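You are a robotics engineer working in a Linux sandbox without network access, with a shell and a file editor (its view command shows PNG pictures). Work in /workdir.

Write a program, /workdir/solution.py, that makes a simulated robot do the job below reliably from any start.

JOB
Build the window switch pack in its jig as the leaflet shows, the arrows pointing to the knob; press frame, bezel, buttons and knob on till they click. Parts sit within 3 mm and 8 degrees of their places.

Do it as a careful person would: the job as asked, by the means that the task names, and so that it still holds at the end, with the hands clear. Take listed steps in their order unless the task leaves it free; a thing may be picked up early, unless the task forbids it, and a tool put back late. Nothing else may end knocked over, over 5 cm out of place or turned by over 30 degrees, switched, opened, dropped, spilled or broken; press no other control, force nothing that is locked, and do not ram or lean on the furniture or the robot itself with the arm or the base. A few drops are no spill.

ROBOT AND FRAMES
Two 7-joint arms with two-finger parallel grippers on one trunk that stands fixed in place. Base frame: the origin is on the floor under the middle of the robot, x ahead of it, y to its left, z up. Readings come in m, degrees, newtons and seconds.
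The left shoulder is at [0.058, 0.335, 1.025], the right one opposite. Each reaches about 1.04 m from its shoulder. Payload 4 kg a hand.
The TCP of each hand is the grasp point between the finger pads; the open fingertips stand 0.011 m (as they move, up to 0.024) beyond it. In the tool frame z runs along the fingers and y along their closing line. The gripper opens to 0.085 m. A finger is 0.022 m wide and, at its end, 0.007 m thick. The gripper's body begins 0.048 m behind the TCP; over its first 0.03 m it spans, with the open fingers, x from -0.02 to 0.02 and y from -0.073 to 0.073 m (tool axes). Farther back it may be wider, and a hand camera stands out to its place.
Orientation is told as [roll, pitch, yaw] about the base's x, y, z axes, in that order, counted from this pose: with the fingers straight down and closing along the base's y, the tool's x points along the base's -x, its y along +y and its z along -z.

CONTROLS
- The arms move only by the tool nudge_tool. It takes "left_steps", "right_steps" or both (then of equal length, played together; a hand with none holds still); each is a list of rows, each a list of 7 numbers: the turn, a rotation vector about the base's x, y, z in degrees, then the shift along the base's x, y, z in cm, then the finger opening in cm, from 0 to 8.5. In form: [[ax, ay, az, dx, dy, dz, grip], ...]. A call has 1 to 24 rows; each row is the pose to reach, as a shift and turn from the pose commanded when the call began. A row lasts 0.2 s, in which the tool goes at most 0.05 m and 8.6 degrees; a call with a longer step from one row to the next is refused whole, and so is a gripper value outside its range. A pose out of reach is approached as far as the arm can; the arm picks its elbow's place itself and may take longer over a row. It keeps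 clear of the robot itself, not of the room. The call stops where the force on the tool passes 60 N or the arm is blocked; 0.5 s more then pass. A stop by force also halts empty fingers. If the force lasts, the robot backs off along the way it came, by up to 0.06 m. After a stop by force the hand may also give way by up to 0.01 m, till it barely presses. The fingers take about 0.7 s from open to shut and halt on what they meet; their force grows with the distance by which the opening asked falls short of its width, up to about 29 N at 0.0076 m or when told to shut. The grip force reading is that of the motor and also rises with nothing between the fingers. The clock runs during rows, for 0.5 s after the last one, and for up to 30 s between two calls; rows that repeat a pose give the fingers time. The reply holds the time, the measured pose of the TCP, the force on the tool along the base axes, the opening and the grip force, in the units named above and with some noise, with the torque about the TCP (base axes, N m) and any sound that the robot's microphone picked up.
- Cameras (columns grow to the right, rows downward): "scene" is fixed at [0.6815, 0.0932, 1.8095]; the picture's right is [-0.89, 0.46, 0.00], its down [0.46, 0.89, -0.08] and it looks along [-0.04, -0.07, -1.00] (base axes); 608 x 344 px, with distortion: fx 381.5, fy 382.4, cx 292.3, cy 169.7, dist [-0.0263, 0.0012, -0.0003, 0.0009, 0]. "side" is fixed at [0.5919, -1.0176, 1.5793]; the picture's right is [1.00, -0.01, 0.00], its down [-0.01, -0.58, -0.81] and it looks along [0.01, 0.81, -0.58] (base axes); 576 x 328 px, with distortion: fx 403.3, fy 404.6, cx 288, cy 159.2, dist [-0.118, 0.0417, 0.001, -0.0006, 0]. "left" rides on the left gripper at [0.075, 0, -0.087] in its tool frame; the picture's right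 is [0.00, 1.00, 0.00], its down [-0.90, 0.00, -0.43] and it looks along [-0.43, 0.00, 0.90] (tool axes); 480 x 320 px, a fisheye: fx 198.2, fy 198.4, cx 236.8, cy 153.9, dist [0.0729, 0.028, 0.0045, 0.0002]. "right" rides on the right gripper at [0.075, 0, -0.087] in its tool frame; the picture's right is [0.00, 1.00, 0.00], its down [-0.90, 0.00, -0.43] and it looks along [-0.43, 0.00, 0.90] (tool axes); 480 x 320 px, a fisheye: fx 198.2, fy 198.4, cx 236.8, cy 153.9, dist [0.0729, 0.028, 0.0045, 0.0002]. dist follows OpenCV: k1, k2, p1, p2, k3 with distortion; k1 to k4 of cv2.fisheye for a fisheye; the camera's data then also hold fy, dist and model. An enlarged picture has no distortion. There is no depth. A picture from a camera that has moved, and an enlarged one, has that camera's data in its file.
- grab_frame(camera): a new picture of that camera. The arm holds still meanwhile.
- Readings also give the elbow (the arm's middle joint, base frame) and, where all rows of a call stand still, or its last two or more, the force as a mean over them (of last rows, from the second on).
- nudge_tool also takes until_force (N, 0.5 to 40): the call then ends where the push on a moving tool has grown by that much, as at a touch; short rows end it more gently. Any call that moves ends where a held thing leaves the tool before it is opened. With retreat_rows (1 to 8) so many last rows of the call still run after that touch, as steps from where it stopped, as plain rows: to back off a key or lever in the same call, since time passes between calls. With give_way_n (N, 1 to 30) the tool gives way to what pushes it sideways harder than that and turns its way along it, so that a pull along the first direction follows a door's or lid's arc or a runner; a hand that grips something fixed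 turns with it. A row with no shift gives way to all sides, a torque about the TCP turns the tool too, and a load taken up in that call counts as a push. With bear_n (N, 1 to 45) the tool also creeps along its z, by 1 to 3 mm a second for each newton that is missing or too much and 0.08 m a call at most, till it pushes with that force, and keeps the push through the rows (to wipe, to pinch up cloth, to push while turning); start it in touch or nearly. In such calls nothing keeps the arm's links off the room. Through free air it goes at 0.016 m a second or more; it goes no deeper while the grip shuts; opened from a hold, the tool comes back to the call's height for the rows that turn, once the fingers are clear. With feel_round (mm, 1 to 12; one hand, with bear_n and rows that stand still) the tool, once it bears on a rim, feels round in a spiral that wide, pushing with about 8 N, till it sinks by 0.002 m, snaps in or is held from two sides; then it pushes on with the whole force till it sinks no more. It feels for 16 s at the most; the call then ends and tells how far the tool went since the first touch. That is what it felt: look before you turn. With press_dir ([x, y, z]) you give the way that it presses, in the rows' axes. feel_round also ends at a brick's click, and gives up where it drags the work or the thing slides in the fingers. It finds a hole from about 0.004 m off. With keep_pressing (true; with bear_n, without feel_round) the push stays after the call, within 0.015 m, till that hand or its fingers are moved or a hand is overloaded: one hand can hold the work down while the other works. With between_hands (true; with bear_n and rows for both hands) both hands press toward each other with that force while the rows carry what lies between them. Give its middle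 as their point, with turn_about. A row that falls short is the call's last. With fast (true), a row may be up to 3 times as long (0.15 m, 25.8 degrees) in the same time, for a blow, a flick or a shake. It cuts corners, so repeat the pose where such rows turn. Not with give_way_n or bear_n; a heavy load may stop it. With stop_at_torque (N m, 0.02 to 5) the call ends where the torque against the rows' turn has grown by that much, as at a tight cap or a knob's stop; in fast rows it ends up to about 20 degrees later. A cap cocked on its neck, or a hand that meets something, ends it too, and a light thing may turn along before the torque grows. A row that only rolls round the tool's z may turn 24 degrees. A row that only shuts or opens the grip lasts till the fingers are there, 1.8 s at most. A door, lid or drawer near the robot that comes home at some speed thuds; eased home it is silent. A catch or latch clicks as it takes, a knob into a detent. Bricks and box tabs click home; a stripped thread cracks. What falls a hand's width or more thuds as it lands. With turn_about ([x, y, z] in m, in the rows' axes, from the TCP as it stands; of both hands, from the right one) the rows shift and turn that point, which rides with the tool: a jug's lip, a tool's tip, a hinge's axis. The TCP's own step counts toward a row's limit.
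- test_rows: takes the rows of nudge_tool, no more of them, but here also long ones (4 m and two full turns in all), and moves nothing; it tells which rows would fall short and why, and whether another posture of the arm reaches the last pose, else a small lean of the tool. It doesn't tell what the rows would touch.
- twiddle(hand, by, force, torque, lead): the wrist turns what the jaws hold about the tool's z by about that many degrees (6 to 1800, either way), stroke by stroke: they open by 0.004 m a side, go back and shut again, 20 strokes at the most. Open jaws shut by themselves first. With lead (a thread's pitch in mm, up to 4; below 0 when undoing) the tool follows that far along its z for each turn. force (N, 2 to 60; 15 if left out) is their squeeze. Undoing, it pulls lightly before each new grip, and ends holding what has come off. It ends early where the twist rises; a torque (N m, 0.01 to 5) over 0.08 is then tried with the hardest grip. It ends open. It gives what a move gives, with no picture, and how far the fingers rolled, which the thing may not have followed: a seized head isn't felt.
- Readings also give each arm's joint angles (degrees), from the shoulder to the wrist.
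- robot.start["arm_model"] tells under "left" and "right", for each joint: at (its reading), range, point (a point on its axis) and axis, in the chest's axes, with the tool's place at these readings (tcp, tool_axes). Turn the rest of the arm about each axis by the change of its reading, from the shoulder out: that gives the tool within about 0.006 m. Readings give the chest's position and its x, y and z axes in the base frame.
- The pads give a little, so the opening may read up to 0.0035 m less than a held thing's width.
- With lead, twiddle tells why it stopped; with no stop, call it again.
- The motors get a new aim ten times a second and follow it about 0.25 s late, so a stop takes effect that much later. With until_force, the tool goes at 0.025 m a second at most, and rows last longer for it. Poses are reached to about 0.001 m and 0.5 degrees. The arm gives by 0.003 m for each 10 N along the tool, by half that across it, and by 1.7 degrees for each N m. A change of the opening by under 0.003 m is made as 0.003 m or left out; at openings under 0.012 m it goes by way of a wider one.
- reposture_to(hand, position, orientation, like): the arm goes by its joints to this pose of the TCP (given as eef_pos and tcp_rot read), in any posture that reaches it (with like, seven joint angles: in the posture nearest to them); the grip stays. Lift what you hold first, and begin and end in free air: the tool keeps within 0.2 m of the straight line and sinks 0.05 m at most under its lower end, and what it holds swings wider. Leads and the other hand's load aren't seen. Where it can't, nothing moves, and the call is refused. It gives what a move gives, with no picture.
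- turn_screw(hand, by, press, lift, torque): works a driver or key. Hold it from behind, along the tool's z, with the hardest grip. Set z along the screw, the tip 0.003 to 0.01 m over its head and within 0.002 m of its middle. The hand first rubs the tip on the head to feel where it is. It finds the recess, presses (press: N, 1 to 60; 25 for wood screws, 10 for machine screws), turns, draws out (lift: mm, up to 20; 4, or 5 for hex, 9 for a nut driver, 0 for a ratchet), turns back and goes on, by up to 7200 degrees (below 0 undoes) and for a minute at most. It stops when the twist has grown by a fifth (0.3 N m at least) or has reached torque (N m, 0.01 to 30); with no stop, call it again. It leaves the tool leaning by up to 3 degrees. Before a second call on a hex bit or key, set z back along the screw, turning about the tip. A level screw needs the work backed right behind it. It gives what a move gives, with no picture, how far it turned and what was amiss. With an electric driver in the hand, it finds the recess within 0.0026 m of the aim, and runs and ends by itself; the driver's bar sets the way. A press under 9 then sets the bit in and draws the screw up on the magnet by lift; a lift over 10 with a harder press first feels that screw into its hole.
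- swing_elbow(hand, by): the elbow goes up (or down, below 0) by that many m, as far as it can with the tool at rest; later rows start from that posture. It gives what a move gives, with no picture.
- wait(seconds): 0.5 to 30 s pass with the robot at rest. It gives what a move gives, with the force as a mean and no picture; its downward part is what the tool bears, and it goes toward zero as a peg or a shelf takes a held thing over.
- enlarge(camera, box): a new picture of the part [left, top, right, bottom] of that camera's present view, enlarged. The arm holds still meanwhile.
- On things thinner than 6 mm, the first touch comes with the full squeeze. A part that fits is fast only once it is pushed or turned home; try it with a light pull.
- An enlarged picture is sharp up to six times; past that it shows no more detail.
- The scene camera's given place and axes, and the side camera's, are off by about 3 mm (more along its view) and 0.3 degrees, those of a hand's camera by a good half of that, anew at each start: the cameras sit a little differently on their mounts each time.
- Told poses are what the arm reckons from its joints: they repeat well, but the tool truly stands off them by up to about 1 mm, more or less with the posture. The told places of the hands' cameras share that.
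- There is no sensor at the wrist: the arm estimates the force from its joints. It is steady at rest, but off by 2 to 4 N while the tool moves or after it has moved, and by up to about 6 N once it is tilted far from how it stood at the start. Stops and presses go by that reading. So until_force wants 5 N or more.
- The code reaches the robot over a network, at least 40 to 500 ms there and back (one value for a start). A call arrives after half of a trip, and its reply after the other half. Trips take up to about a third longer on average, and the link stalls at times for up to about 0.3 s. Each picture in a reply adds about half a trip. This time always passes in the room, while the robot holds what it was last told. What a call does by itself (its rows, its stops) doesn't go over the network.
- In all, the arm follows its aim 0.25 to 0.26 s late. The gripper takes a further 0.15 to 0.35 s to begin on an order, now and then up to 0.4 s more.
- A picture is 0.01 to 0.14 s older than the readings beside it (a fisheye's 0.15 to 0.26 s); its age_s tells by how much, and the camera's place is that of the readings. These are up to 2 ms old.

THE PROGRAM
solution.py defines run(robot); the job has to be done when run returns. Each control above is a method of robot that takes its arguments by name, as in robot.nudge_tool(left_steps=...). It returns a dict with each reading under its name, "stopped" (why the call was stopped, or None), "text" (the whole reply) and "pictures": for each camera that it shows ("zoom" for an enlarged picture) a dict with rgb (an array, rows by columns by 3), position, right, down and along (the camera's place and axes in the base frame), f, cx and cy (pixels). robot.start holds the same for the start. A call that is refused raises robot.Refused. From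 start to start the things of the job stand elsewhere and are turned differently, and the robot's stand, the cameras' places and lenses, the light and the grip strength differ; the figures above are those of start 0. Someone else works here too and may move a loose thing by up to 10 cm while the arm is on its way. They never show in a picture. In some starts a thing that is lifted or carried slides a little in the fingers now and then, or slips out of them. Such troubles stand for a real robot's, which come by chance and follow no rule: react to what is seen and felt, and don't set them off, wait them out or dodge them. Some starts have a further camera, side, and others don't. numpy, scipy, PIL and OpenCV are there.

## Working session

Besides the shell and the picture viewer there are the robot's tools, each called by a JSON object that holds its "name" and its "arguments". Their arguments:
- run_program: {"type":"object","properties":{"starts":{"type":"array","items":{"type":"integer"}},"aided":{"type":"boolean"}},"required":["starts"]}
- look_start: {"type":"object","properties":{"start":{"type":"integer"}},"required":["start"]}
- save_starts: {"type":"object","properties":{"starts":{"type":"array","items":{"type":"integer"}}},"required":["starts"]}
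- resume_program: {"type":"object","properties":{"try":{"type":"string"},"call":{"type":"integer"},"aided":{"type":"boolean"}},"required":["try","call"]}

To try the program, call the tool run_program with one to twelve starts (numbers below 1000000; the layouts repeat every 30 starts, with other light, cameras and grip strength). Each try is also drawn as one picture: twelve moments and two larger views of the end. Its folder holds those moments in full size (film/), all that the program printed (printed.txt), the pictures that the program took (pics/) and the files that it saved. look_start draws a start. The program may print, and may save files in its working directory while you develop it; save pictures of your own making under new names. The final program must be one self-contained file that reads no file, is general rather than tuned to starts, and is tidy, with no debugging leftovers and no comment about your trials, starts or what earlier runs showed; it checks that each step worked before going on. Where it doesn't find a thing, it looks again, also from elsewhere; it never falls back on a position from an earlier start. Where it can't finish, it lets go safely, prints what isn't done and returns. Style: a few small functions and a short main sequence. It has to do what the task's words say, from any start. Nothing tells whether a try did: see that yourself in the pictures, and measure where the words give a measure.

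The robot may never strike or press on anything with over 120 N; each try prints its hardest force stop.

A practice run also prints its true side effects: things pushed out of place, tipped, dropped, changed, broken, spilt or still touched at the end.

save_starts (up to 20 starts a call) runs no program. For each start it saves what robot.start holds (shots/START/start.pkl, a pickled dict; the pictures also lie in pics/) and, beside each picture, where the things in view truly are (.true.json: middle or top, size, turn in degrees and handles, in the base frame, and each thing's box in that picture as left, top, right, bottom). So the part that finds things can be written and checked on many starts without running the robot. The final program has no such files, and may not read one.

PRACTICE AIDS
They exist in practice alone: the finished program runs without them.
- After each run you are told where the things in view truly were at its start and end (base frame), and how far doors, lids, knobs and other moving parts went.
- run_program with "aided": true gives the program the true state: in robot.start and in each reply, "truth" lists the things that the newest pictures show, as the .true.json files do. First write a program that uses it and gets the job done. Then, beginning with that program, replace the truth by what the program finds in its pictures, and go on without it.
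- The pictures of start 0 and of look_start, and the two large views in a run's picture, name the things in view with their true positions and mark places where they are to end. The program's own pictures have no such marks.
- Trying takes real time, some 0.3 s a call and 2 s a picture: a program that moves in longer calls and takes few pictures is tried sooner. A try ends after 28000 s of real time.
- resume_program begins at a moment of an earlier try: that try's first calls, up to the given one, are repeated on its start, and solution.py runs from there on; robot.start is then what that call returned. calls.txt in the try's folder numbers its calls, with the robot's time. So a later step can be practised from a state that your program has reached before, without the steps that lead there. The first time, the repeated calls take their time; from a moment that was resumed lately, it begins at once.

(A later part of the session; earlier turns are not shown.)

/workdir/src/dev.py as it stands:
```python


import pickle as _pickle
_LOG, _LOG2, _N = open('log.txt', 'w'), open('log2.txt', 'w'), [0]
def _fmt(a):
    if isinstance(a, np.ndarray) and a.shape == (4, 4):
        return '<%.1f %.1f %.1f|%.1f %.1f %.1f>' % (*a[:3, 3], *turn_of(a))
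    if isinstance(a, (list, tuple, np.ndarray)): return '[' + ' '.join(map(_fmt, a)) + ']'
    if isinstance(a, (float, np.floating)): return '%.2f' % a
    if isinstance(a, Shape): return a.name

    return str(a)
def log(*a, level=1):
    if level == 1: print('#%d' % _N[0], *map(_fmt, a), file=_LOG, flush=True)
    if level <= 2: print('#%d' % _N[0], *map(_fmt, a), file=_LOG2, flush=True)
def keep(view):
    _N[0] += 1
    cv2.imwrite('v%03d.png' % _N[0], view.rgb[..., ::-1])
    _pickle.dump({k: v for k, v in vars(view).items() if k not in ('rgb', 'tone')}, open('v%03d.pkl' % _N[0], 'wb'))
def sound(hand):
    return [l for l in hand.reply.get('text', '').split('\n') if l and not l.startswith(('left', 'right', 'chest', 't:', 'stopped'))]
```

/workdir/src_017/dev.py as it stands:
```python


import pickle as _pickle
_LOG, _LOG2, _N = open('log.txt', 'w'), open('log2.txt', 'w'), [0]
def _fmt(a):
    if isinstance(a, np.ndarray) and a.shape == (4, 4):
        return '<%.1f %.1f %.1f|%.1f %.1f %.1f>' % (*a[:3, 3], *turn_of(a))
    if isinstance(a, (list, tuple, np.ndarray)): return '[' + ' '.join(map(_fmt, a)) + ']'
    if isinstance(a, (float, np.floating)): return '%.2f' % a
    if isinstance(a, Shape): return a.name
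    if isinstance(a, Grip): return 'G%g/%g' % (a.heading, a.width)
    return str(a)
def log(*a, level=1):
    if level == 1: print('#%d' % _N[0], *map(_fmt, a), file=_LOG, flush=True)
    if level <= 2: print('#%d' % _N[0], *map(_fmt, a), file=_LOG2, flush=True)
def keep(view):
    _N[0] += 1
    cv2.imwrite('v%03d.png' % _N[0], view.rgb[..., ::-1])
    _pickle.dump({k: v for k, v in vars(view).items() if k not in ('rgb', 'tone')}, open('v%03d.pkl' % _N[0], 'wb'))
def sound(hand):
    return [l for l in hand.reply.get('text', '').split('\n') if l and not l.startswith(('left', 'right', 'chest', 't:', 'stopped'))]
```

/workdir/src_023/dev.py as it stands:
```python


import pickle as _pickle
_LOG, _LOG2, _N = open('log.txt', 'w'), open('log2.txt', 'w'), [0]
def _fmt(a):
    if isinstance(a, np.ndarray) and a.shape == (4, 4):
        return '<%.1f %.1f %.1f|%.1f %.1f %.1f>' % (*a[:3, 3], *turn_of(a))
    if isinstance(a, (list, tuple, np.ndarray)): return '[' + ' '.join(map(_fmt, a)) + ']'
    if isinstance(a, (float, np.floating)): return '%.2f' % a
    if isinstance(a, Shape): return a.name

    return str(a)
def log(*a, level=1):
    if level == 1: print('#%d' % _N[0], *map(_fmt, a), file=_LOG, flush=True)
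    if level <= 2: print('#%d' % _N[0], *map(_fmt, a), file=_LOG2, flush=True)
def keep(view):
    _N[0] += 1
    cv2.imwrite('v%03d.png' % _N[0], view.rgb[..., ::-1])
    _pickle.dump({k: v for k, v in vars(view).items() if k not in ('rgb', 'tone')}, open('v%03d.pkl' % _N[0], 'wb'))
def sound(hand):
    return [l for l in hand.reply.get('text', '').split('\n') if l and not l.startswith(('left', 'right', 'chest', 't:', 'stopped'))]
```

```bash
cd /workdir && wc -l src/*.py && cat build.sh
```

```text
  169 src/a_model.py
  298 src/b_vision.py
  188 src/c_hand.py
  134 src/d_explore.py
  581 src/d_job.py
   21 src/dev.py
   54 src/exp1.py
   17 src/h_large.py
    1 src/h_small.py
   27 src/hook.py
 1490 total
cat src/a_model.py src/b_vision.py src/c_hand.py src/d_job.py src/dev.py "$@" > solution.py
python3 -c "import ast;ast.parse(open('solution.py').read())"
```

```bash
cd /workdir && cat src/a_model.py
```

```text
"""Builds the window switch pack in its jig.

Lengths are in mm and angles in degrees.  A pose is a 4 x 4 matrix.  A part's own frame
lies in the middle of its underside, with x toward the knob's end of the pack and z up.
"""
import re
from contextlib import suppress
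from copy import copy
from dataclasses import dataclass, replace
from itertools import islice, product

import cv2
import numpy as np
from scipy import fft, ndimage
from scipy.spatial.transform import Rotation

BENCH_Z = 720.0                 # first guess; each hand measures it at the jig
WORK_AREA = (480, 960, -340, 430)
ROWS = (-58, -20, 18)           # the switches' places along the pack
SIDES = (11.5, -11.5)
SWITCHES = [(x, y) for x in ROWS for y in SIDES]


# ---------------------------------------------------------------- poses

def pose(x=0.0, y=0.0, z=0.0, yaw=0.0, turn=None):
    """A shift with a turn about z, or with the rotation vector `turn`."""
    T = np.eye(4)
    T[:3, :3] = Rotation.from_rotvec((0, 0, yaw) if turn is None else turn, degrees=True).as_matrix()
    T[:3, 3] = x, y, z
    return T


def apply(T, points):
    return np.asarray(points, float) @ T[:3, :3].T + T[:3, 3]


def inv(T):
    return np.linalg.inv(T)


def yaw_of(T):
    return np.degrees(np.arctan2(T[1, 0], T[0, 0]))


def turn_of(T):
    return Rotation.from_matrix(T[:3, :3]).as_rotvec(degrees=True)


def up(T, height):
    return pose(z=height) @ T


def at_least(T, height):
    return up(T, max(0, height - T[2, 3]))


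def between(A, B, share):
    T = pose(turn=share * turn_of(B @ inv(A))) @ A
    T[:3, 3] = A[:3, 3] + share * (B[:3, 3] - A[:3, 3])
    return T


def apart(A, B):
    """Level distance between two poses."""
    return np.linalg.norm(A[:2, 3] - B[:2, 3])


def angle(A, B):
    return np.linalg.norm(turn_of(B @ inv(A)))


# ---------------------------------------------------------------- the things' shapes

def line(a, b, step=3.0):
    """Points along an edge, each with the edge's direction."""
    a, b = np.array(a, float), np.array(b, float)
    length = np.linalg.norm(b - a)
    count = max(2, round(length / step))
    share = (np.arange(count)[:, None] + 0.7) / (count + 0.4)
    return np.hstack([a + share * (b - a), np.tile((b - a) / length, (count, 1))])


def outline(corners, z, step=3.0):
    ends = corners[1:] + corners[:1]
    return np.vstack([line((*a, z), (*b, z), step) for a, b in zip(corners, ends)])


def rect(x, y, z, length, width, step=3.0):
    signs = ((-1, -1), (1, -1), (1, 1), (-1, 1))
    return outline([(x + i * length / 2, y + j * width / 2) for i, j in signs], z, step)


def circle(x, y, z, radius, count=12):
    a = np.arange(count) * 2 * np.pi / count
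    return np.stack([x + radius * np.cos(a), y + radius * np.sin(a), 0 * a + z, -np.sin(a), np.cos(a), 0 * a], 1)


def block(x, y, length, width, bottom, top):
    return np.array([(x - length / 2, y - width / 2, bottom), (x + length / 2, y + width / 2, top)])


@dataclass(eq=False)
class Shape:
    name: str
    top: float          # height of the face that carries most of its edges
    edges: list         # visible edges, as points with directions
    solids: list        # blocks that hide other edges and stand in the fingers' way
    repeat: int = 360   # it looks the same again after this turn; 0 if it is round
    colour: str = None
    rest: float = 0.0   # height at which it is supplied, over the bench
    hull: np.ndarray = None     # corners that make up its silhouette, where that is to be matched too

    def __post_init__(self):
        self.edges = np.vstack(self.edges)
        self.size = np.linalg.norm(self.edges[:, :2], axis=1).max()
        self.small = self.size < 20


BOLTS = [(x, y) for x in (-97, 97) for y in (-28, 28)]
JIG = Shape("jig", 16.3, [
    rect(0, 0, 16.3, 212.5, 75, 4), rect(1.15, 0, 16.3, 165.9, 49.7, 4),
    *[rect(76.5, y, 15.8, 12.4, 9.6) for y in (-18.5, 18.5)], *[circle(*b, 18.8, 4.35) for b in BOLTS],
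], [block(0, 0, 212.5, 75, 0, 15.5), *[block(*b, 8, 8, 0, 20) for b in BOLTS]])
RACK = Shape("rack", 12.7, [rect(0, 0, 12.7, 179, 27.7)], [block(0, 0, 179, 27.7, 0, 12.7)], 180, "black")
SHELL = Shape("shell", 16, [
    outline([(75, 13), (75, 23), (-75, 23), (-75, -23), (75, -23), (75, -13)], 16)[:-9],
    rect(82, 0, 14, 14, 26)[:-9], rect(-57.5, 0, 16, 27, 39), rect(-20, 0, 16, 28.4, 39), rect(32.8, 0, 16, 58.2, 39),
], [block(0, 0, 150, 46, 0, 16), block(82, 0, 14, 26, 0, 14), *[block(x, 0, 5, 5, 16, 28) for x in (-39, -1, 68)]])
BOARD = Shape("circuit board", 1.9, [
    rect(0, 0, 1.9, 144, 43, 4), rect(44.2, 0, 12.7, 17.6, 16),
    *[circle(x, y, 1.9, 4.45) for x in (-57.5, -20.5, 16.5) for y in (-11.2, 11.2)],
    *[circle(x, 0, 1.9, 3.55) for x in (-40, -2, 67)],
], [block(0, 0, 144, 43, 0, 1.9), block(44.2, 0, 17.6, 16, 0, 12.7)], rest=14)
KEYPAD = Shape("keypad", 2.2, [
    rect(0, 0, 2.2, 96, 40), *[circle(x + 20, y, 6.4, 4.4, 8) for x, y in SWITCHES],
    *[circle(x, 0, 2.2, 3.4, 16) for x in (-19, 19)],
], [block(0, 0, 96, 40, 0, 2.2)], 180, rest=14)
FRAME = Shape("guide frame", 22.6, [
    rect(0, 0, 22.6, 155, 51), *[circle(*s, 31.4, 4.7, 16) for s in SWITCHES],
    *[rect(*s, 32.2, 13.5, 13.5, 5) for s in SWITCHES],
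], [block(0, 0, 155, 51, 0, 22.6), *[block(*s, 13.5, 13.5, 0, 30.5) for s in SWITCHES], block(56, 0, 10, 10, 0, 41.6)])
BEZEL = Shape("bezel", 12.3, [
    rect(0, 0, 12.3, 159.7, 55.8), *[rect(x, 0, 12.3, 23.9, 43.5) for x in ROWS], circle(56, 0, 12.3, 7.55, 20),
], [block(0, 0, 160, 56, 0, 12.3)])
PUSHER = Shape("pusher", 26.6, [circle(0, 0, 26.6, 4.5, 24)], [block(0, 0, 8, 8, 0, 26.6)], 0, "yellow", 3)
CAP = [rect(0, 0, 21, 19.7, 16.6, 2.5)], [block(0, 0, 22, 19, 0, 21)]
RING = [rect(0, 0, 21, 8.56, 8.56, 1.2), rect(0, 0, 21, 5.6, 5.6, 1.2)]
POINTER = [outline([(6.3, 0), (-0.85, 5.7), (-0.85, 2.1), (-6.5, 2.1), (-6.5, -2.1), (-0.85, -2.1), (-0.85, -5.7)], 21, 0.9)]
GREEN = Shape("green button", 21, CAP[0] + RING, CAP[1], 180, "green")
RED = Shape("red button", 21, CAP[0] + RING, CAP[1], 180, "red")
ARROW = Shape("window button", 21, CAP[0] + POINTER, CAP[1], 360, "black")
KNOB = Shape("knob", 16, [circle(0, 0, 16, 7, 32), circle(0, 0, 16, 9.6, 24)], [block(0, 0, 21, 21, 0, 16)], 0, "black")


def turned(*rims):
    return np.vstack([circle(0, 0, z, radius, 24)[:, :3] for z, radius in rims])


# The small parts as they look from any side, once they have fallen over.
CAP_HULL = np.array([(i * x, j * y, 10.5 + k * z) for i, j, k in product((-1, 1), repeat=3)
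                     for x, y, z in ((11, 8.8, 9.8), (10.3, 9.5, 9.8), (10.3, 8.8, 10.5))])
BODIES = {
    PUSHER: replace(PUSHER, edges=[circle(0, 0, 13, 1)], hull=turned((0, 3.7), (1, 4.5), (25.6, 4.5), (26.6, 3.7))),
    KNOB: replace(KNOB, edges=[circle(0, 0, 16, 7, 32)], hull=turned((0, 10.4), (0.6, 10.9), (14.4, 10.9), (16, 9.6))),
    **{shape: replace(shape, edges=[*mark, rect(0, 0, 0, 15, 15, 2.5)], hull=CAP_HULL)
       for shape, mark in ((GREEN, RING), (RED, RING), (ARROW, POINTER))},
}
```

```bash
cd /workdir && cat src/b_vision.py
```

```text
# ---------------------------------------------------------------- seeing

def lens(picture, points):
    """Pixels of points (mm) in a camera's whole, distorted picture."""
    axes = np.array([picture["right"], picture["down"], picture["along"]])
    rays = ((np.reshape(points, (-1, 3)) - 1000 * picture["position"]) @ axes.T)[None]
    K = np.array([[picture["f"], 0, picture["cx"]], [0, picture.get("fy", picture["f"]), picture["cy"]], [0, 0, 1]])
    project = cv2.fisheye.projectPoints if picture.get("model") == "fisheye" else cv2.projectPoints
    return project(rays, np.zeros(3), np.zeros(3), K, np.array(picture.get("dist", [0.0] * 5)))[0].reshape(-1, 2)


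class View:
    """An enlarged picture with its camera's pose, and the blocks known to stand before it."""

    def __init__(self, picture, mount=np.eye(4), blocks=()):
        self.told = pose(*1000 * picture["position"])
        self.told[:3, :3] = np.array([picture["right"], picture["down"], picture["along"]]).T
        self.camera = self.told @ mount
        self.f, self.centre = picture["f"], np.array([picture["cx"], picture["cy"]]) - 0.5
        self.rgb = picture["rgb"]
        self.tone = cv2.GaussianBlur(np.sqrt(255 * self.rgb.astype(np.float32)), (0, 0), 0.7)
        self.blocks = list(blocks)

    def pixels(self, points):
        rays = apply(inv(self.camera), points)
        return self.f * rays[..., :2] / np.maximum(rays[..., 2:], 1) + self.centre

    def inside(self, pixels, margin=3):
        return np.all((pixels > margin) & (pixels < np.array(self.rgb.shape[1::-1]) - 1 - margin), -1)

    def sample(self, pixels, image=None):
        at = np.float32(pixels)
        return cv2.remap(self.tone if image is None else image, at[..., 0], at[..., 1], cv2.INTER_LINEAR,
                         borderMode=cv2.BORDER_REPLICATE)

    def scale(self, point):
        """Size of a pixel at this point, in mm."""
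        return apply(inv(self.camera), point)[2] / self.f

    def sees(self, points, blocks=()):
        free = self.inside(self.pixels(points))
        for T, (low, high) in [*self.blocks, *blocks]:
            start, eye = apply(inv(T), points), apply(inv(T), self.camera[:3, 3])
            way = eye - start + 1e-9
            a, b = (low - start) / way, (high - start) / way
            enter, leave = np.minimum(a, b).max(1), np.maximum(a, b).min(1)
            free &= ~((enter < leave) & (leave * np.linalg.norm(way, axis=1) > 1.5) & (enter < 1))
        return free

    def colours(self, points):
        return colour_of(self.sample(self.pixels(points)[None], self.rgb)[0])


def colour_of(rgb):
    """The colour's name for each pixel."""
    hue, vivid, light = cv2.cvtColor(rgb.reshape(1, -1, 3), cv2.COLOR_RGB2HSV)[0].T.astype(int)
    tinted = vivid * light / 255 > np.minimum(28, 5 + 0.3 * light)
    tests = [tinted & (hue >= 90) & (hue < 125) & (light > 75), tinted & (hue >= 40) & (hue < 90),
             tinted & (vivid > 110) & (hue >= 11) & (hue < 40), tinted & (vivid > 90) & ((hue < 11) | (hue > 150)),
             light < 125]
    return np.select(tests, ["blue", "green", "yellow", "red", "black"], "pale").reshape(rgb.shape[:-1])


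def placed(shape, T):
    return [(T, solid) for solid in shape.solids]


def visible_edges(view, shape, T):
    edges = shape.edges[view.sees(apply(T, shape.edges[:, :3]), placed(shape, T))]
    if shape.hull is None:
        return edges
    ring = shape.hull[cv2.convexHull(np.float32(view.pixels(apply(T, shape.hull))), returnPoints=False)[:, 0]]
    rim = np.vstack([line(a, b, 1.5) for a, b in zip(ring, np.roll(ring, 1, 0))])
    return np.vstack([edges, rim[view.sees(apply(T, rim[:, :3]))]])


def trace(view, edges, T, span):
    """Looks across each model edge, `span` pixels either way, for the picture's own edge.

    Gives the pixels found, the directions searched, and where something was found.
    """
    at = view.pixels(apply(T, edges[:, :3]))
    along = view.pixels(apply(T, edges[:, :3] + 0.1 * edges[:, 3:])) - at
    along /= np.linalg.norm(along, axis=1, keepdims=True)
    across = along[:, ::-1] * (1, -1)
    steps = np.arange(-span - 1, span + 1.01, 0.25)
    strips = [view.sample(at[:, None] + steps[:, None] * across[:, None] + k * along[:, None]) for k in (-1.5, 0, 1.5)]
    profile = sum(strips) / 3
    slope, steps = np.linalg.norm(profile[:, 4:] - profile[:, :-4], axis=2), steps[2:-2]
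    sideways = np.linalg.norm(strips[2] - strips[0], axis=2)[:, 3:-3] / 3
    middle = slope[:, 1:-1]
    peak = (middle >= slope[:, 2:]) & (middle > slope[:, :-2]) & (middle > 2.5) & (middle > 1.8 * sideways)
    merit = peak * np.minimum(middle, 25) ** 0.7 * np.exp(-(steps[1:-1] / span) ** 2)
    row, best = np.arange(len(at)), merit.argmax(1) + 1
    a, b, c = (slope[row, best + k] for k in (-1, 0, 1))
    offset = steps[best] + 0.25 * np.clip((a - c) / np.minimum(2 * (a - 2 * b + c), -1e-6), -1, 1)
    return at + offset[:, None] * across, across, merit.max(1) > 0


def adjust(arrange, freedom, spans):
    """Fits the numbers from which arrange(numbers) lays out [(view, shape, pose)] to the pictures.

    `freedom` tells how far each number may be expected to lie from zero.
    """
    freedom = np.array(freedom, float)
    numbers = np.zeros(len(freedom))
    for span in spans:
        layout = arrange(numbers)
        edges = [visible_edges(*item) for item in layout]
        if sum(map(len, edges)) < 6:
            break
        traces = [trace(view, e, T, span) if len(e) else None for (view, _, T), e in zip(layout, edges)]

        def misfit(trial):
            return np.concatenate([((view.pixels(apply(T, e[:, :3])) - t[0]) * t[1]).sum(1)[t[2]]
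                                   for (view, _, T), e, t in zip(arrange(trial), edges, traces) if t])

        error = misfit(numbers)
        J = np.stack([(misfit(numbers + 0.01 * unit) - error) / 0.01 for unit in np.eye(len(numbers))], 1)
        step = np.zeros(len(numbers))
        for _ in range(10):
            weight = 2 / (1 + (4 * (error + J @ step) / span) ** 2)
            step = np.linalg.solve(J.T @ (J * weight[:, None]) + np.diag(freedom ** -2),
                                   -J.T @ (weight * error) - numbers / freedom ** 2)
        numbers += step
    return numbers


def nudged(T, numbers, pivot=0.0):
    """T after a small shift and turn about a point `pivot` over its origin."""
    return T @ pose(z=pivot) @ pose(*numbers[:3], turn=numbers[3:6]) @ pose(z=-pivot)


FLAT = (3, 3, 0.05, 0.02, 0.02, 5)      # freedom of a thing that stands at a known height
LOOSE = (3, 3, 3, 3, 3, 3)


def fit(view, shape, T, freedom=FLAT, spans=(4, 3, 2, 1.5), enough=None):
    """Refines a thing's pose; gives it with the share of its edges that the picture bears out."""
    freedom = (*freedom[:5], freedom[5] if shape.repeat else 0.01)
    numbers = adjust(lambda n: [(view, shape, nudged(T, n, shape.top))], freedom, spans)
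    T = nudged(T, numbers, shape.top)
    return T, support(view, shape, T, enough)


def borne_out(view, shape, T):
    """For each visible point of the shape's edges, whether the picture has an edge there."""
    edges = visible_edges(view, shape, T)
    if not len(edges):
        return np.zeros(0, bool)
    found, _, any_edge = trace(view, edges, T, 2)
    miss = np.linalg.norm(found - view.pixels(apply(T, edges[:, :3])), axis=1)
    return any_edge & (miss < max(1.0, 0.4 / view.scale(T[:3, 3])))


def support(view, shape, T, enough=None):
    hits = borne_out(view, shape, T)
    return hits.mean() * right_colour(view, shape, T) if len(hits) >= (enough or 0.25 * len(shape.edges)) else 0.0


def right_colour(view, shape, T):
    if shape.colour is None:
        return True
    radius = {PUSHER: 2.5, KNOB: 9.2, RACK: 9}.get(shape, 7.2)
    return np.mean(view.colours(apply(T, circle(0, 0, shape.top, radius, 24)[:, :3])) == shape.colour) > (0.15 if shape is KNOB else 0.5)


def candidates(view, shape, about, reach, turn, count):
    """Likely poses within `reach` (x, y) and `turn` of `about`, by the directions of the picture's edges."""
    grain = max(view.scale(about[:3, 3]), np.max(reach) / 700, 0.3 if shape.small else 0.9)
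    half = ((np.ones(2) * reach + shape.size + 10) / grain).astype(int)
    x, y = np.meshgrid(*[grain * np.arange(-h, h + 1) for h in half])
    pixels = view.pixels(apply(about, np.dstack([x, y, 0 * x + shape.top])))
    blur = max(0.3, 0.45 * grain / view.scale(about[:3, 3]))
    plan = view.sample(pixels, cv2.GaussianBlur(view.tone, (0, 0), blur))
    slope = cv2.Sobel(plan, -1, 1, 0, scale=0.125) + 1j * cv2.Sobel(plan, -1, 0, 1, scale=0.125)
    field = (slope ** 2).sum(2) / ((abs(slope) ** 2).sum(2) + 20) * view.inside(pixels)
    size = [fft.next_fast_len(n) for n in field.shape]
    spectrum = fft.fft2(field.astype(np.complex64), size)
    eye = apply(inv(about), view.camera[:3, 3])
    edges = shape.edges if np.max(reach) < 150 else shape.edges[abs(shape.edges[:, 2] - shape.top) < 3]
    turn, pitch = min(turn, shape.repeat / 2), np.degrees(1.8 * grain / shape.size)
    allowed = (abs(x) <= (np.ones(2) * reach)[0]) & (abs(y) <= (np.ones(2) * reach)[1])
    peaks = []
    for yaw in np.linspace(-turn, turn, 2 * int(np.ceil(turn / pitch)) + 1):
        points = apply(pose(yaw=yaw), edges[:, :3])
        points = eye + (points - eye) * (eye[2] - shape.top) / (eye[2] - points[:, 2:])
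        column, row = np.round(points[:, :2] / grain).astype(int).T
        stamp = np.zeros(size, np.complex64)
        np.add.at(stamp, (row, column), -((edges[:, 3] + 1j * edges[:, 4]) * np.exp(1j * np.radians(yaw))) ** 2)
        score = fft.ifft2(spectrum * fft.fft2(stamp).conj()).real[:x.shape[0], :x.shape[1]] * allowed
        tops = np.flatnonzero((score == cv2.dilate(score, np.ones((9, 9)))) & (score > 0.15 * len(edges)))
        peaks += [(score.flat[k], x.flat[k], y.flat[k], yaw) for k in tops[np.argsort(-score.flat[tops])[:count]]]
    chosen = []
    for _, *peak in sorted(peaks, reverse=True):
        if all(np.hypot(peak[0] - c[0], peak[1] - c[1]) > 3 or abs(peak[2] - c[2]) > 20 for c in chosen):
            chosen.append(peak)
            if len(chosen) == count:
                break
    return [about @ pose(x, y, 0, yaw) for x, y, yaw in chosen]


def find(view, shape, about, reach, turn=180, freedom=FLAT, count=6, least=0.5):
    """The poses near `about` in which the picture shows this shape, each with its support, best first."""
    fits = [fit(view, shape, T, freedom) for T in candidates(view, shape, about, reach, turn, count)
            if right_colour(view, shape, T)]
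    found = []
    for T, share in sorted(fits, key=lambda f: -f[1]):
        if share >= least and all(apart(T, other) > (8 if shape.small else 25) for other, _ in found):
            found.append((T, share))
    return found


def best_fits(views, shape, guesses, spans):
    """Refines guesses at a thing's pose in several views; gives them best first, each with its support.

    The views disagree by a few mm, so a guess holds one pose for each of them, and these may slide apart.
    Fits that end outside a picture or inside a known thing are left out.
    """
    results = []
    for poses in guesses:
        def arrange(numbers):
            slides = numbers[6:].reshape(-1, 2)
            return [(view, shape, pose(*view.camera[:3, :2] @ slide) @ nudged(T, numbers, shape.top / 2))
                    for view, T, slide in zip(views, poses, slides)]

        layout = arrange(adjust(arrange, 3 * [8] + 3 * [20] + 2 * len(views) * [0.4], spans))
        middles = [(view, apply(T, [(0, 0, shape.top / 2)])) for view, _, T in layout]
        if any(view.sees(m) for view, m in middles) and all(view.inside(view.pixels(m)) for view, m in middles):
            results.append(([T for *_, T in layout], np.concatenate([borne_out(*item) for item in layout])))
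    results.sort(key=lambda result: -(result[1] - 0.6).sum())
    return [(poses, hits.sum() / max(len(hits), 60)) for poses, hits in results]


def patches(rgb, colour):
    """Where a picture has this colour, along with the white marks that lie on it."""
    names = colour_of(rgb)
    return ndimage.binary_fill_holes(names == colour) & ((names == colour) | (names == "pale"))


def silhouette(view, colour):
    """The same view with nothing in it but the patches of one colour."""
    plain = copy(view)
    plain.tone = cv2.GaussianBlur(np.dstack(3 * [np.float32(patches(view.rgb, colour))]) * 100, (0, 0), 1.5)
    return plain


def middle_of(silhouettes, shape, near):
    """The middle of the lump that several silhouettes show over a place on the bench."""
    grid = near + np.moveaxis(np.mgrid[-24:25:3, -24:25:3, -6:84:3], 0, -1)
    points = grid.reshape(-1, 3)
    votes = np.mean([np.where(view.sees(points), view.sample(view.pixels(points)[None])[0, :, 0] / 100, 0.4)
                     for view in silhouettes], 0)
    density = ndimage.gaussian_filter(votes.reshape(grid.shape[:3]) ** 3, shape.size / 7, mode="constant")
    lumps = ndimage.label(density > 0.75 * density.max())[0]
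    return grid[lumps == lumps.flat[density.argmax()]].mean(0)


def attitudes(views, shape, near):
    """Fits of a small part that lies anyhow, best first: found by its silhouette, then turned to suit its marks."""
    body, plain = BODIES[shape], [silhouette(view, shape.colour) for view in views]
    middle, centre = middle_of(plain, shape, near), pose(z=shape.top / 2)
    turns = [(0, yaw) for yaw in range(0, 90, 22)] if shape.repeat else [(0, 0), *product([90], range(0, 180, 30))]
    guesses = [len(views) * [pose(*middle + offset, yaw) @ pose(turn=(0, tilt, 0)) @ inv(centre)]
               for tilt, yaw in turns for offset in np.vstack([np.zeros(3), 7 * np.eye(3), -7 * np.eye(3), (0, 0, 14)])]
    bare = replace(body, edges=[circle(0, 0, shape.top / 2, 1, 1)])
    lumps = best_fits(plain, bare, guesses, (30, 20, 10, 5))[:2] + best_fits(views, bare, guesses, (20, 12, 8, 5))[:2]
    sides = Rotation.create_group("O").as_rotvec(degrees=True) if shape.repeat else [(0, 0, 0), (180, 0, 0)]
    guesses = [[T @ centre @ pose(turn=side) @ inv(centre) for T in poses] for poses, _ in lumps for side in sides]
    return best_fits(views, body, [poses for poses, _ in best_fits(views, body, guesses, (8, 5))[:8]], (5, 3, 2))


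def agreed(views, shape, poses):
    """One pose from those in several views, trusting each across its line of sight."""
    middles = [apply(T, (0, 0, shape.top / 2)) for T in poses]
    weights = [view.camera[:3, :3] @ np.diag([1, 1, 0.05]) @ view.camera[:3, :3].T for view in views]
    middle = np.linalg.solve(sum(weights), sum(weight @ m for weight, m in zip(weights, middles)))
    return pose(*middle - middles[0]) @ poses[0]


def stitch(tiles):
    """One wide picture from several enlargements of a fixed camera."""
    f = tiles[0]["f"]
    boxes = [np.array([(-t["cx"], -t["cy"]), (t["rgb"].shape[1] - t["cx"], t["rgb"].shape[0] - t["cy"])]) * f / t["f"]
             for t in tiles]
    low, high = np.min(boxes, (0, 1)), np.max(boxes, (0, 1))
    size = tuple(int(n) for n in high - low)
    total = np.zeros((size[1], size[0], 4), np.float32)
    for tile, box in zip(tiles, boxes):
        zoom, (rows, columns) = f / tile["f"], tile["rgb"].shape[:2]
        weight = np.outer(np.bartlett(rows), np.bartlett(columns))[..., None] ** 2
        shift = box[0] - low + (zoom - 1) / 2
        layer = np.float32(np.dstack([tile["rgb"] * weight, weight]))
        total += cv2.warpAffine(layer, np.array([[zoom, 0, shift[0]], [0, zoom, shift[1]]]), size)
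    rgb = np.uint8(np.clip(total[..., :3] / np.maximum(total[..., 3:], 1e-12), 0, 255))
    return dict(tiles[0], rgb=rgb, cx=-low[0], cy=-low[1])
```

```bash
cd /workdir && cat src/c_hand.py; cat src/dev.py src/hook.py src/h_small.py src/h_large.py
```

```text
# ---------------------------------------------------------------- the hands

DOWN = np.diag([-1.0, 1, -1, 1])        # the tool at orientation [0, 0, 0]
WRIST = 309.5                           # from the TCP back to the wrist
ARM_REACH = 712                         # from shoulder to wrist, short of a stretched elbow
SAFE_Z = BENCH_Z + 125                  # height of the TCP on its way across the bench


class Trouble(Exception):
    """A step did not go as planned."""


class Lost(Exception):
    """The job can't be finished."""


def leaning(heading, lean):
    """The tool pointing down and `lean` toward `heading`, with its camera on the upper side."""
    return pose(yaw=heading - 180) @ pose(turn=(0, lean, 0)) @ DOWN


def lean_of(tool):
    return np.degrees(np.arctan2(tool[2, 0], -tool[2, 2]))


def fingertip(width):
    """How far the fingertips stand beyond the TCP at this opening."""
    return np.interp(width, (0, 22, 45, 60, 85), (24.3, 24.2, 22.0, 19.0, 11.0))


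def tips_at(x, y, z, heading, lean, width):
    """The tool's pose that puts the fingertips' rear edge at this point."""
    return pose(x, y, z) @ leaning(heading, lean) @ pose(11, 0, -fingertip(width))


def gripper_blocks(width):
    """Pads, links and body of the gripper, in the tool's frame."""
    tip, half = fingertip(width), width / 2
    blocks = [block(0, 0, 76, 80, -130, -56)]
    for side in (-1, 1):
        blocks += [block(0, side * (half + 3.5), 22, 7, tip - 20, tip),
                   block(0, side * (half + 6), 22, 12, tip - 38, tip - 20),
                   block(0, side * (0.35 * half + 35), 40, 70 - 0.7 * half, -75, tip - 40)]
    return blocks


def room(tool, opening, blocks, floor):
    """The least distance from the gripper and its camera to these blocks and the floor."""
    share = np.stack(np.meshgrid(*3 * [np.linspace(0, 1, 5)]), -1).reshape(-1, 3)
    parts = [*gripper_blocks(opening), block(75, 0, 44, 44, -115, -75)]
    points = apply(tool, np.vstack([low + share * (high - low) for low, high in parts]))
    gaps = [points[:, 2].min() - floor]
    for T, (low, high) in blocks:
        if apart(T, tool) < 220:
            local = apply(inv(T), points)
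            outside = np.maximum(local - high, low - (0, 0, 20) - local)
            gaps.append(np.linalg.norm(np.maximum(outside, 0), axis=1).min())
    return min(gaps)


class Hand:
    def __init__(self, robot, side):
        self.robot, self.side, self.sign = robot, side, 1 if side == "left" else -1
        self.shoulder = 1000 * (np.array(robot.start["chest position"]) + robot.start["arm_model"][side]["point"][1])
        self.clicked = False
        self.read(robot.start)
        self.told = self.at             # the pose last commanded, from which the rows count
        self.opening = min(85.0, self.width)
        self.fisheye = robot.start["pictures"][side]
        self.camera = inv(self.at) @ View(self.fisheye).camera
        self.load = None                # the held part's pose in the tool's frame
        self.tried = []                 # the poses in which it has reached for parts
        self.mount = np.eye(4)          # where the camera truly sits, from where it is said to
        self.home = pose(450, 450 * self.sign, BENCH_Z + 260) @ leaning(0, 25)

    def read(self, reply):
        self.reply = reply
        self.at = pose(*1000 * np.array(reply[f"{self.side}_eef_pos"]),
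                       turn=Rotation.from_euler("xyz", reply[f"{self.side}_tcp_rot"], degrees=True)
                       .as_rotvec(degrees=True)) @ DOWN
        self.width = 1000 * reply[f"{self.side}_gripper_width"]
        self.force = np.array(reply[f"{self.side}_ft_force"])
        self.clicked |= bool(re.search(r"heard:.*(snap|click)", reply.get("text", "")))
        log('heard', self.side, sound(self), level=1 if sound(self) and reply is not self.robot.start else 3)

    def stretch(self, T):
        return np.linalg.norm(apply(T, (0, 0, -WRIST)) - self.shoulder)

    def reaches(self, *poses):
        return all(340 < self.stretch(T) < ARM_REACH and self.sign * T[1, 3] > -220 and abs(yaw_of(T)) < 135
                   and -36 < lean_of(T) < 76 and abs(T[2, 1]) < 0.5 for T in poses)

    def strain(self, T):
        """How awkward a pose is: leaning far, slanting, turned far round, or over on the other hand's side."""
        return (abs(lean_of(T) - 25) / 8 + 20 * abs(T[2, 1]) + max(0, abs(yaw_of(T)) - 90) / 10
                - self.sign * T[1, 3] / 100)

    def play(self, rows, **options):
        rows = [[*map(float, row), self.opening / 10] for row in rows]
        self.read(self.robot.nudge_tool(**{f"{self.side}_steps": rows}, **options))

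    def move(self, goal, pace=30, **options):
        """Goes straight to a pose, `pace` mm a row at the most; gives why it stopped short, if it did."""
        shift, turn = goal[:3, 3] - self.told[:3, 3], turn_of(goal @ inv(self.told))
        count = int(max(np.linalg.norm(shift) / pace, np.linalg.norm(turn) / 6)) + 1
        if count > 24:
            return self.move(between(self.told, goal, 0.5), pace, **options) or self.move(goal, pace, **options)
        self.play([np.r_[turn, shift / 10] * k / count for k in range(1, count + 1)], **options)
        log('   move', self.side, goal[:3, 3], self.at[:3, 3] - goal[:3, 3], self.width, options, self.reply['stopped'], level=2 if not self.reply['stopped'] or 'as was asked' in self.reply['stopped'] else 1)
        if self.reply["stopped"]:
            got = (self.at[:3, 3] - self.told[:3, 3]) @ shift / max(shift @ shift, 1e-6)
            self.told = between(self.told, goal, got)
        else:
            self.told = goal
        if "left the tool" in (self.reply["stopped"] or ""):
            self.load = None
            raise Trouble(f"a part slipped out of the {self.side} hand")
        return self.reply["stopped"]

    def arrives(self, goal, pace=30):
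        """Moves through free air, where the readings help to keep track of the commanded pose."""
        if self.move(goal, pace):
            raise Trouble(f"the {self.side} hand was stopped on its way")
        there = np.linalg.norm((goal - self.at)[:3, 3]) < 5 and angle(goal, self.at) < 3
        log('! short', self.side, goal, self.at, yaw_of(goal), lean_of(goal), self.reply[f"{self.side}_joint angles"], level=3 if there else 1)
        self.told = between(goal, self.at, 0.2 if there else 1)
        return there

    def go(self, goal, pace=30):
        if not self.arrives(goal, pace):
            raise Trouble(f"the {self.side} hand falls short")

    def jaws(self, opening):
        self.opening = float(np.clip(opening, 0, 85))
        self.play(np.zeros((3, 6)))

    def reposture(self, goal):
        """Goes to a pose by the joints, in a posture that leaves the wrist free to turn both ways."""
        angles = Rotation.from_matrix((goal @ DOWN)[:3, :3]).as_euler("xyz", degrees=True)
        self.read(self.robot.reposture_to(hand=self.side, position=(goal[:3, 3] / 1000).tolist(),
                                          orientation=angles.tolist(), like=[0, 30, 0, 110, 0, 20, 0]))
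        self.told = self.at
        log('reposture', self.side, self.at, self.reply[f"{self.side}_joint angles"], self.reply['stopped'])

    def travel(self, goal):
        """Rises to a safe height, crosses over and sinks to the goal."""
        if apart(goal, self.at) > 45 or angle(goal, self.at) > 20:
            if self.told[2, 3] < SAFE_Z - 3:
                self.go(at_least(self.told, SAFE_Z))
            if abs(yaw_of(goal) - yaw_of(self.at)) > 150:      # the wrist can't go round the back
                self.arrives(pose(*(goal + self.at)[:2, 3] / 2, SAFE_Z) @ leaning(0, 25))
            if not self.arrives(at_least(goal, SAFE_Z)):
                self.arrives(at_least(self.told, SAFE_Z + 75))
                self.reposture(at_least(goal, SAFE_Z + 75))
            elif goal[2, 3] > SAFE_Z:
                return
        self.go(goal)

    def park(self):
        if apart(self.at, self.home) > 10:
            self.travel(self.home)
        if np.abs(self.reply[f"{self.side}_joint angles"])[[2, 4, 6]].max() > 90:
            self.reposture(self.home)

    def look(self, T, length, width, height=0.0):
        """An enlarged picture of an oblong that lies round pose T, once the arm has come to rest."""
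        self.read(self.robot.wait(seconds=0.8))
        camera = self.at @ self.camera
        now = dict(self.fisheye, position=camera[:3, 3] / 1000, right=camera[:3, 0], down=camera[:3, 1],
                   along=camera[:3, 2])
        pixels = lens(now, apply(T, rect(0, 0, height, length, width, max(length, width) / 6)[:, :3]))
        size = np.array(self.fisheye["rgb"].shape[1::-1])
        low = np.clip(pixels.min(0), (0.1, 0) * size, 0.85 * size)
        high = np.clip(pixels.max(0), low + 20, (0.9, 1) * size)
        reply = self.robot.enlarge(camera=self.side, box=[int(n) for n in (*low, *high)])
        view = View(reply["pictures"]["zoom"], self.mount, [(self.at, b) for b in gripper_blocks(self.width)])
        keep(view)
        return view

    def face(self, point, heading, lean, distance):
        """Brings the camera to face a point from this distance, leaning otherwise if need be; tells if it could."""
        for T in [leaning(heading, other) for other in sorted(range(10, 61, 5), key=lambda other: abs(other - lean - 1))]:
            goal = pose(*(point - apply(T @ self.camera, (0, 0, distance)))) @ T
            if self.reaches(goal):
                self.travel(goal)
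                return True
        return False


import pickle as _pickle
_LOG, _LOG2, _N = open('log.txt', 'w'), open('log2.txt', 'w'), [0]
def _fmt(a):
    if isinstance(a, np.ndarray) and a.shape == (4, 4):
        return '<%.1f %.1f %.1f|%.1f %.1f %.1f>' % (*a[:3, 3], *turn_of(a))
    if isinstance(a, (list, tuple, np.ndarray)): return '[' + ' '.join(map(_fmt, a)) + ']'
    if isinstance(a, (float, np.floating)): return '%.2f' % a
    if isinstance(a, Shape): return a.name

    return str(a)
def log(*a, level=1):
    if level == 1: print('#%d' % _N[0], *map(_fmt, a), file=_LOG, flush=True)
    if level <= 2: print('#%d' % _N[0], *map(_fmt, a), file=_LOG2, flush=True)
def keep(view):
    _N[0] += 1
    cv2.imwrite('v%03d.png' % _N[0], view.rgb[..., ::-1])
    _pickle.dump({k: v for k, v in vars(view).items() if k not in ('rgb', 'tone')}, open('v%03d.pkl' % _N[0], 'wb'))
def sound(hand):
    return [l for l in hand.reply.get('text', '').split('\n') if l and not l.startswith(('left', 'right', 'chest', 't:', 'stopped'))]


# practice only: open the jaws at a random moment of a carry
_rng, _budget, _move = [None], {}, Hand.move
def _hooked(self, goal, pace=30, **options):
    if _rng[0] is None:
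        _rng[0] = np.random.default_rng(int(1e6 * abs(self.robot.start['pictures']['scene']['position'][0])))
    k = len(_BENCH[0].done)
    if self.load is not None and k not in _budget and apart(goal, self.told) > 50 and _rng[0].random() < DROP_P.get(STEPS[k].shape, 0):
        _budget[k] = 1
        _move(self, between(self.told, goal, _rng[0].uniform(0.1, 0.9)), pace)
        self.opening = min(85, self.width + 25)
        d = (goal - self.told)[:3, 3]; d = d / np.linalg.norm(d) * 8
        self.play([np.r_[0, 0, 0, d * j / 10] for j in range(1, 5)])
        self.told = pose(*4 * d) @ self.told
        self.load = None
        raise Trouble('DROPPED ON PURPOSE ' + STEPS[k].shape.name)
    elif self.load is not None and apart(goal, self.told) > 50:
        _budget[k] = 1
    return _move(self, goal, pace, **options)
Hand.move = _hooked
_BENCH, _init = [None], Bench.__init__
def _init2(self, robot):
    _BENCH[0] = self
    _init(self, robot)
Bench.__init__ = _init2
DROP_P = {PUSHER: 0.3, GREEN: 0.7, RED: 0.7, ARROW: 0.5, KNOB: 0.8}
DROP_P = {PUSHER: 0.25, GREEN: 0.6, RED: 0.6, ARROW: 0.5, KNOB: 1.0}
DROP_P = {SHELL: 1, BOARD: 1, KEYPAD: 1, FRAME: 1, BEZEL: 1}
STEPS[:] = [s for s in STEPS if not s.shape.small]
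_survey = Bench.survey
def _survey2(self):
    _survey(self)
    for shape, n in ((PUSHER, 6), (GREEN, 1), (RED, 1), (ARROW, 4), (KNOB, 1)):
        self.loose += [Part(shape, T) for T, _ in search(self.view, shape, self.floor + shape.rest, n, least=0.6) if not self.taken(T)][:n]
Bench.survey = _survey2
_missing = Bench.missing
Bench.missing = lambda self, shape: max(0, _missing(self, shape))
_install = install
def install(bench, step):
    try: _install(bench, step)
    except Lost as e:
        log('TROUBLE LOST', e); back_off(bench)
        if step.shape is not KEYPAD: raise
        STEPS.remove(step); STEPS.insert(2, replace(step, shape=replace(KEYPAD))); bench.done.append(STEPS[2])
```

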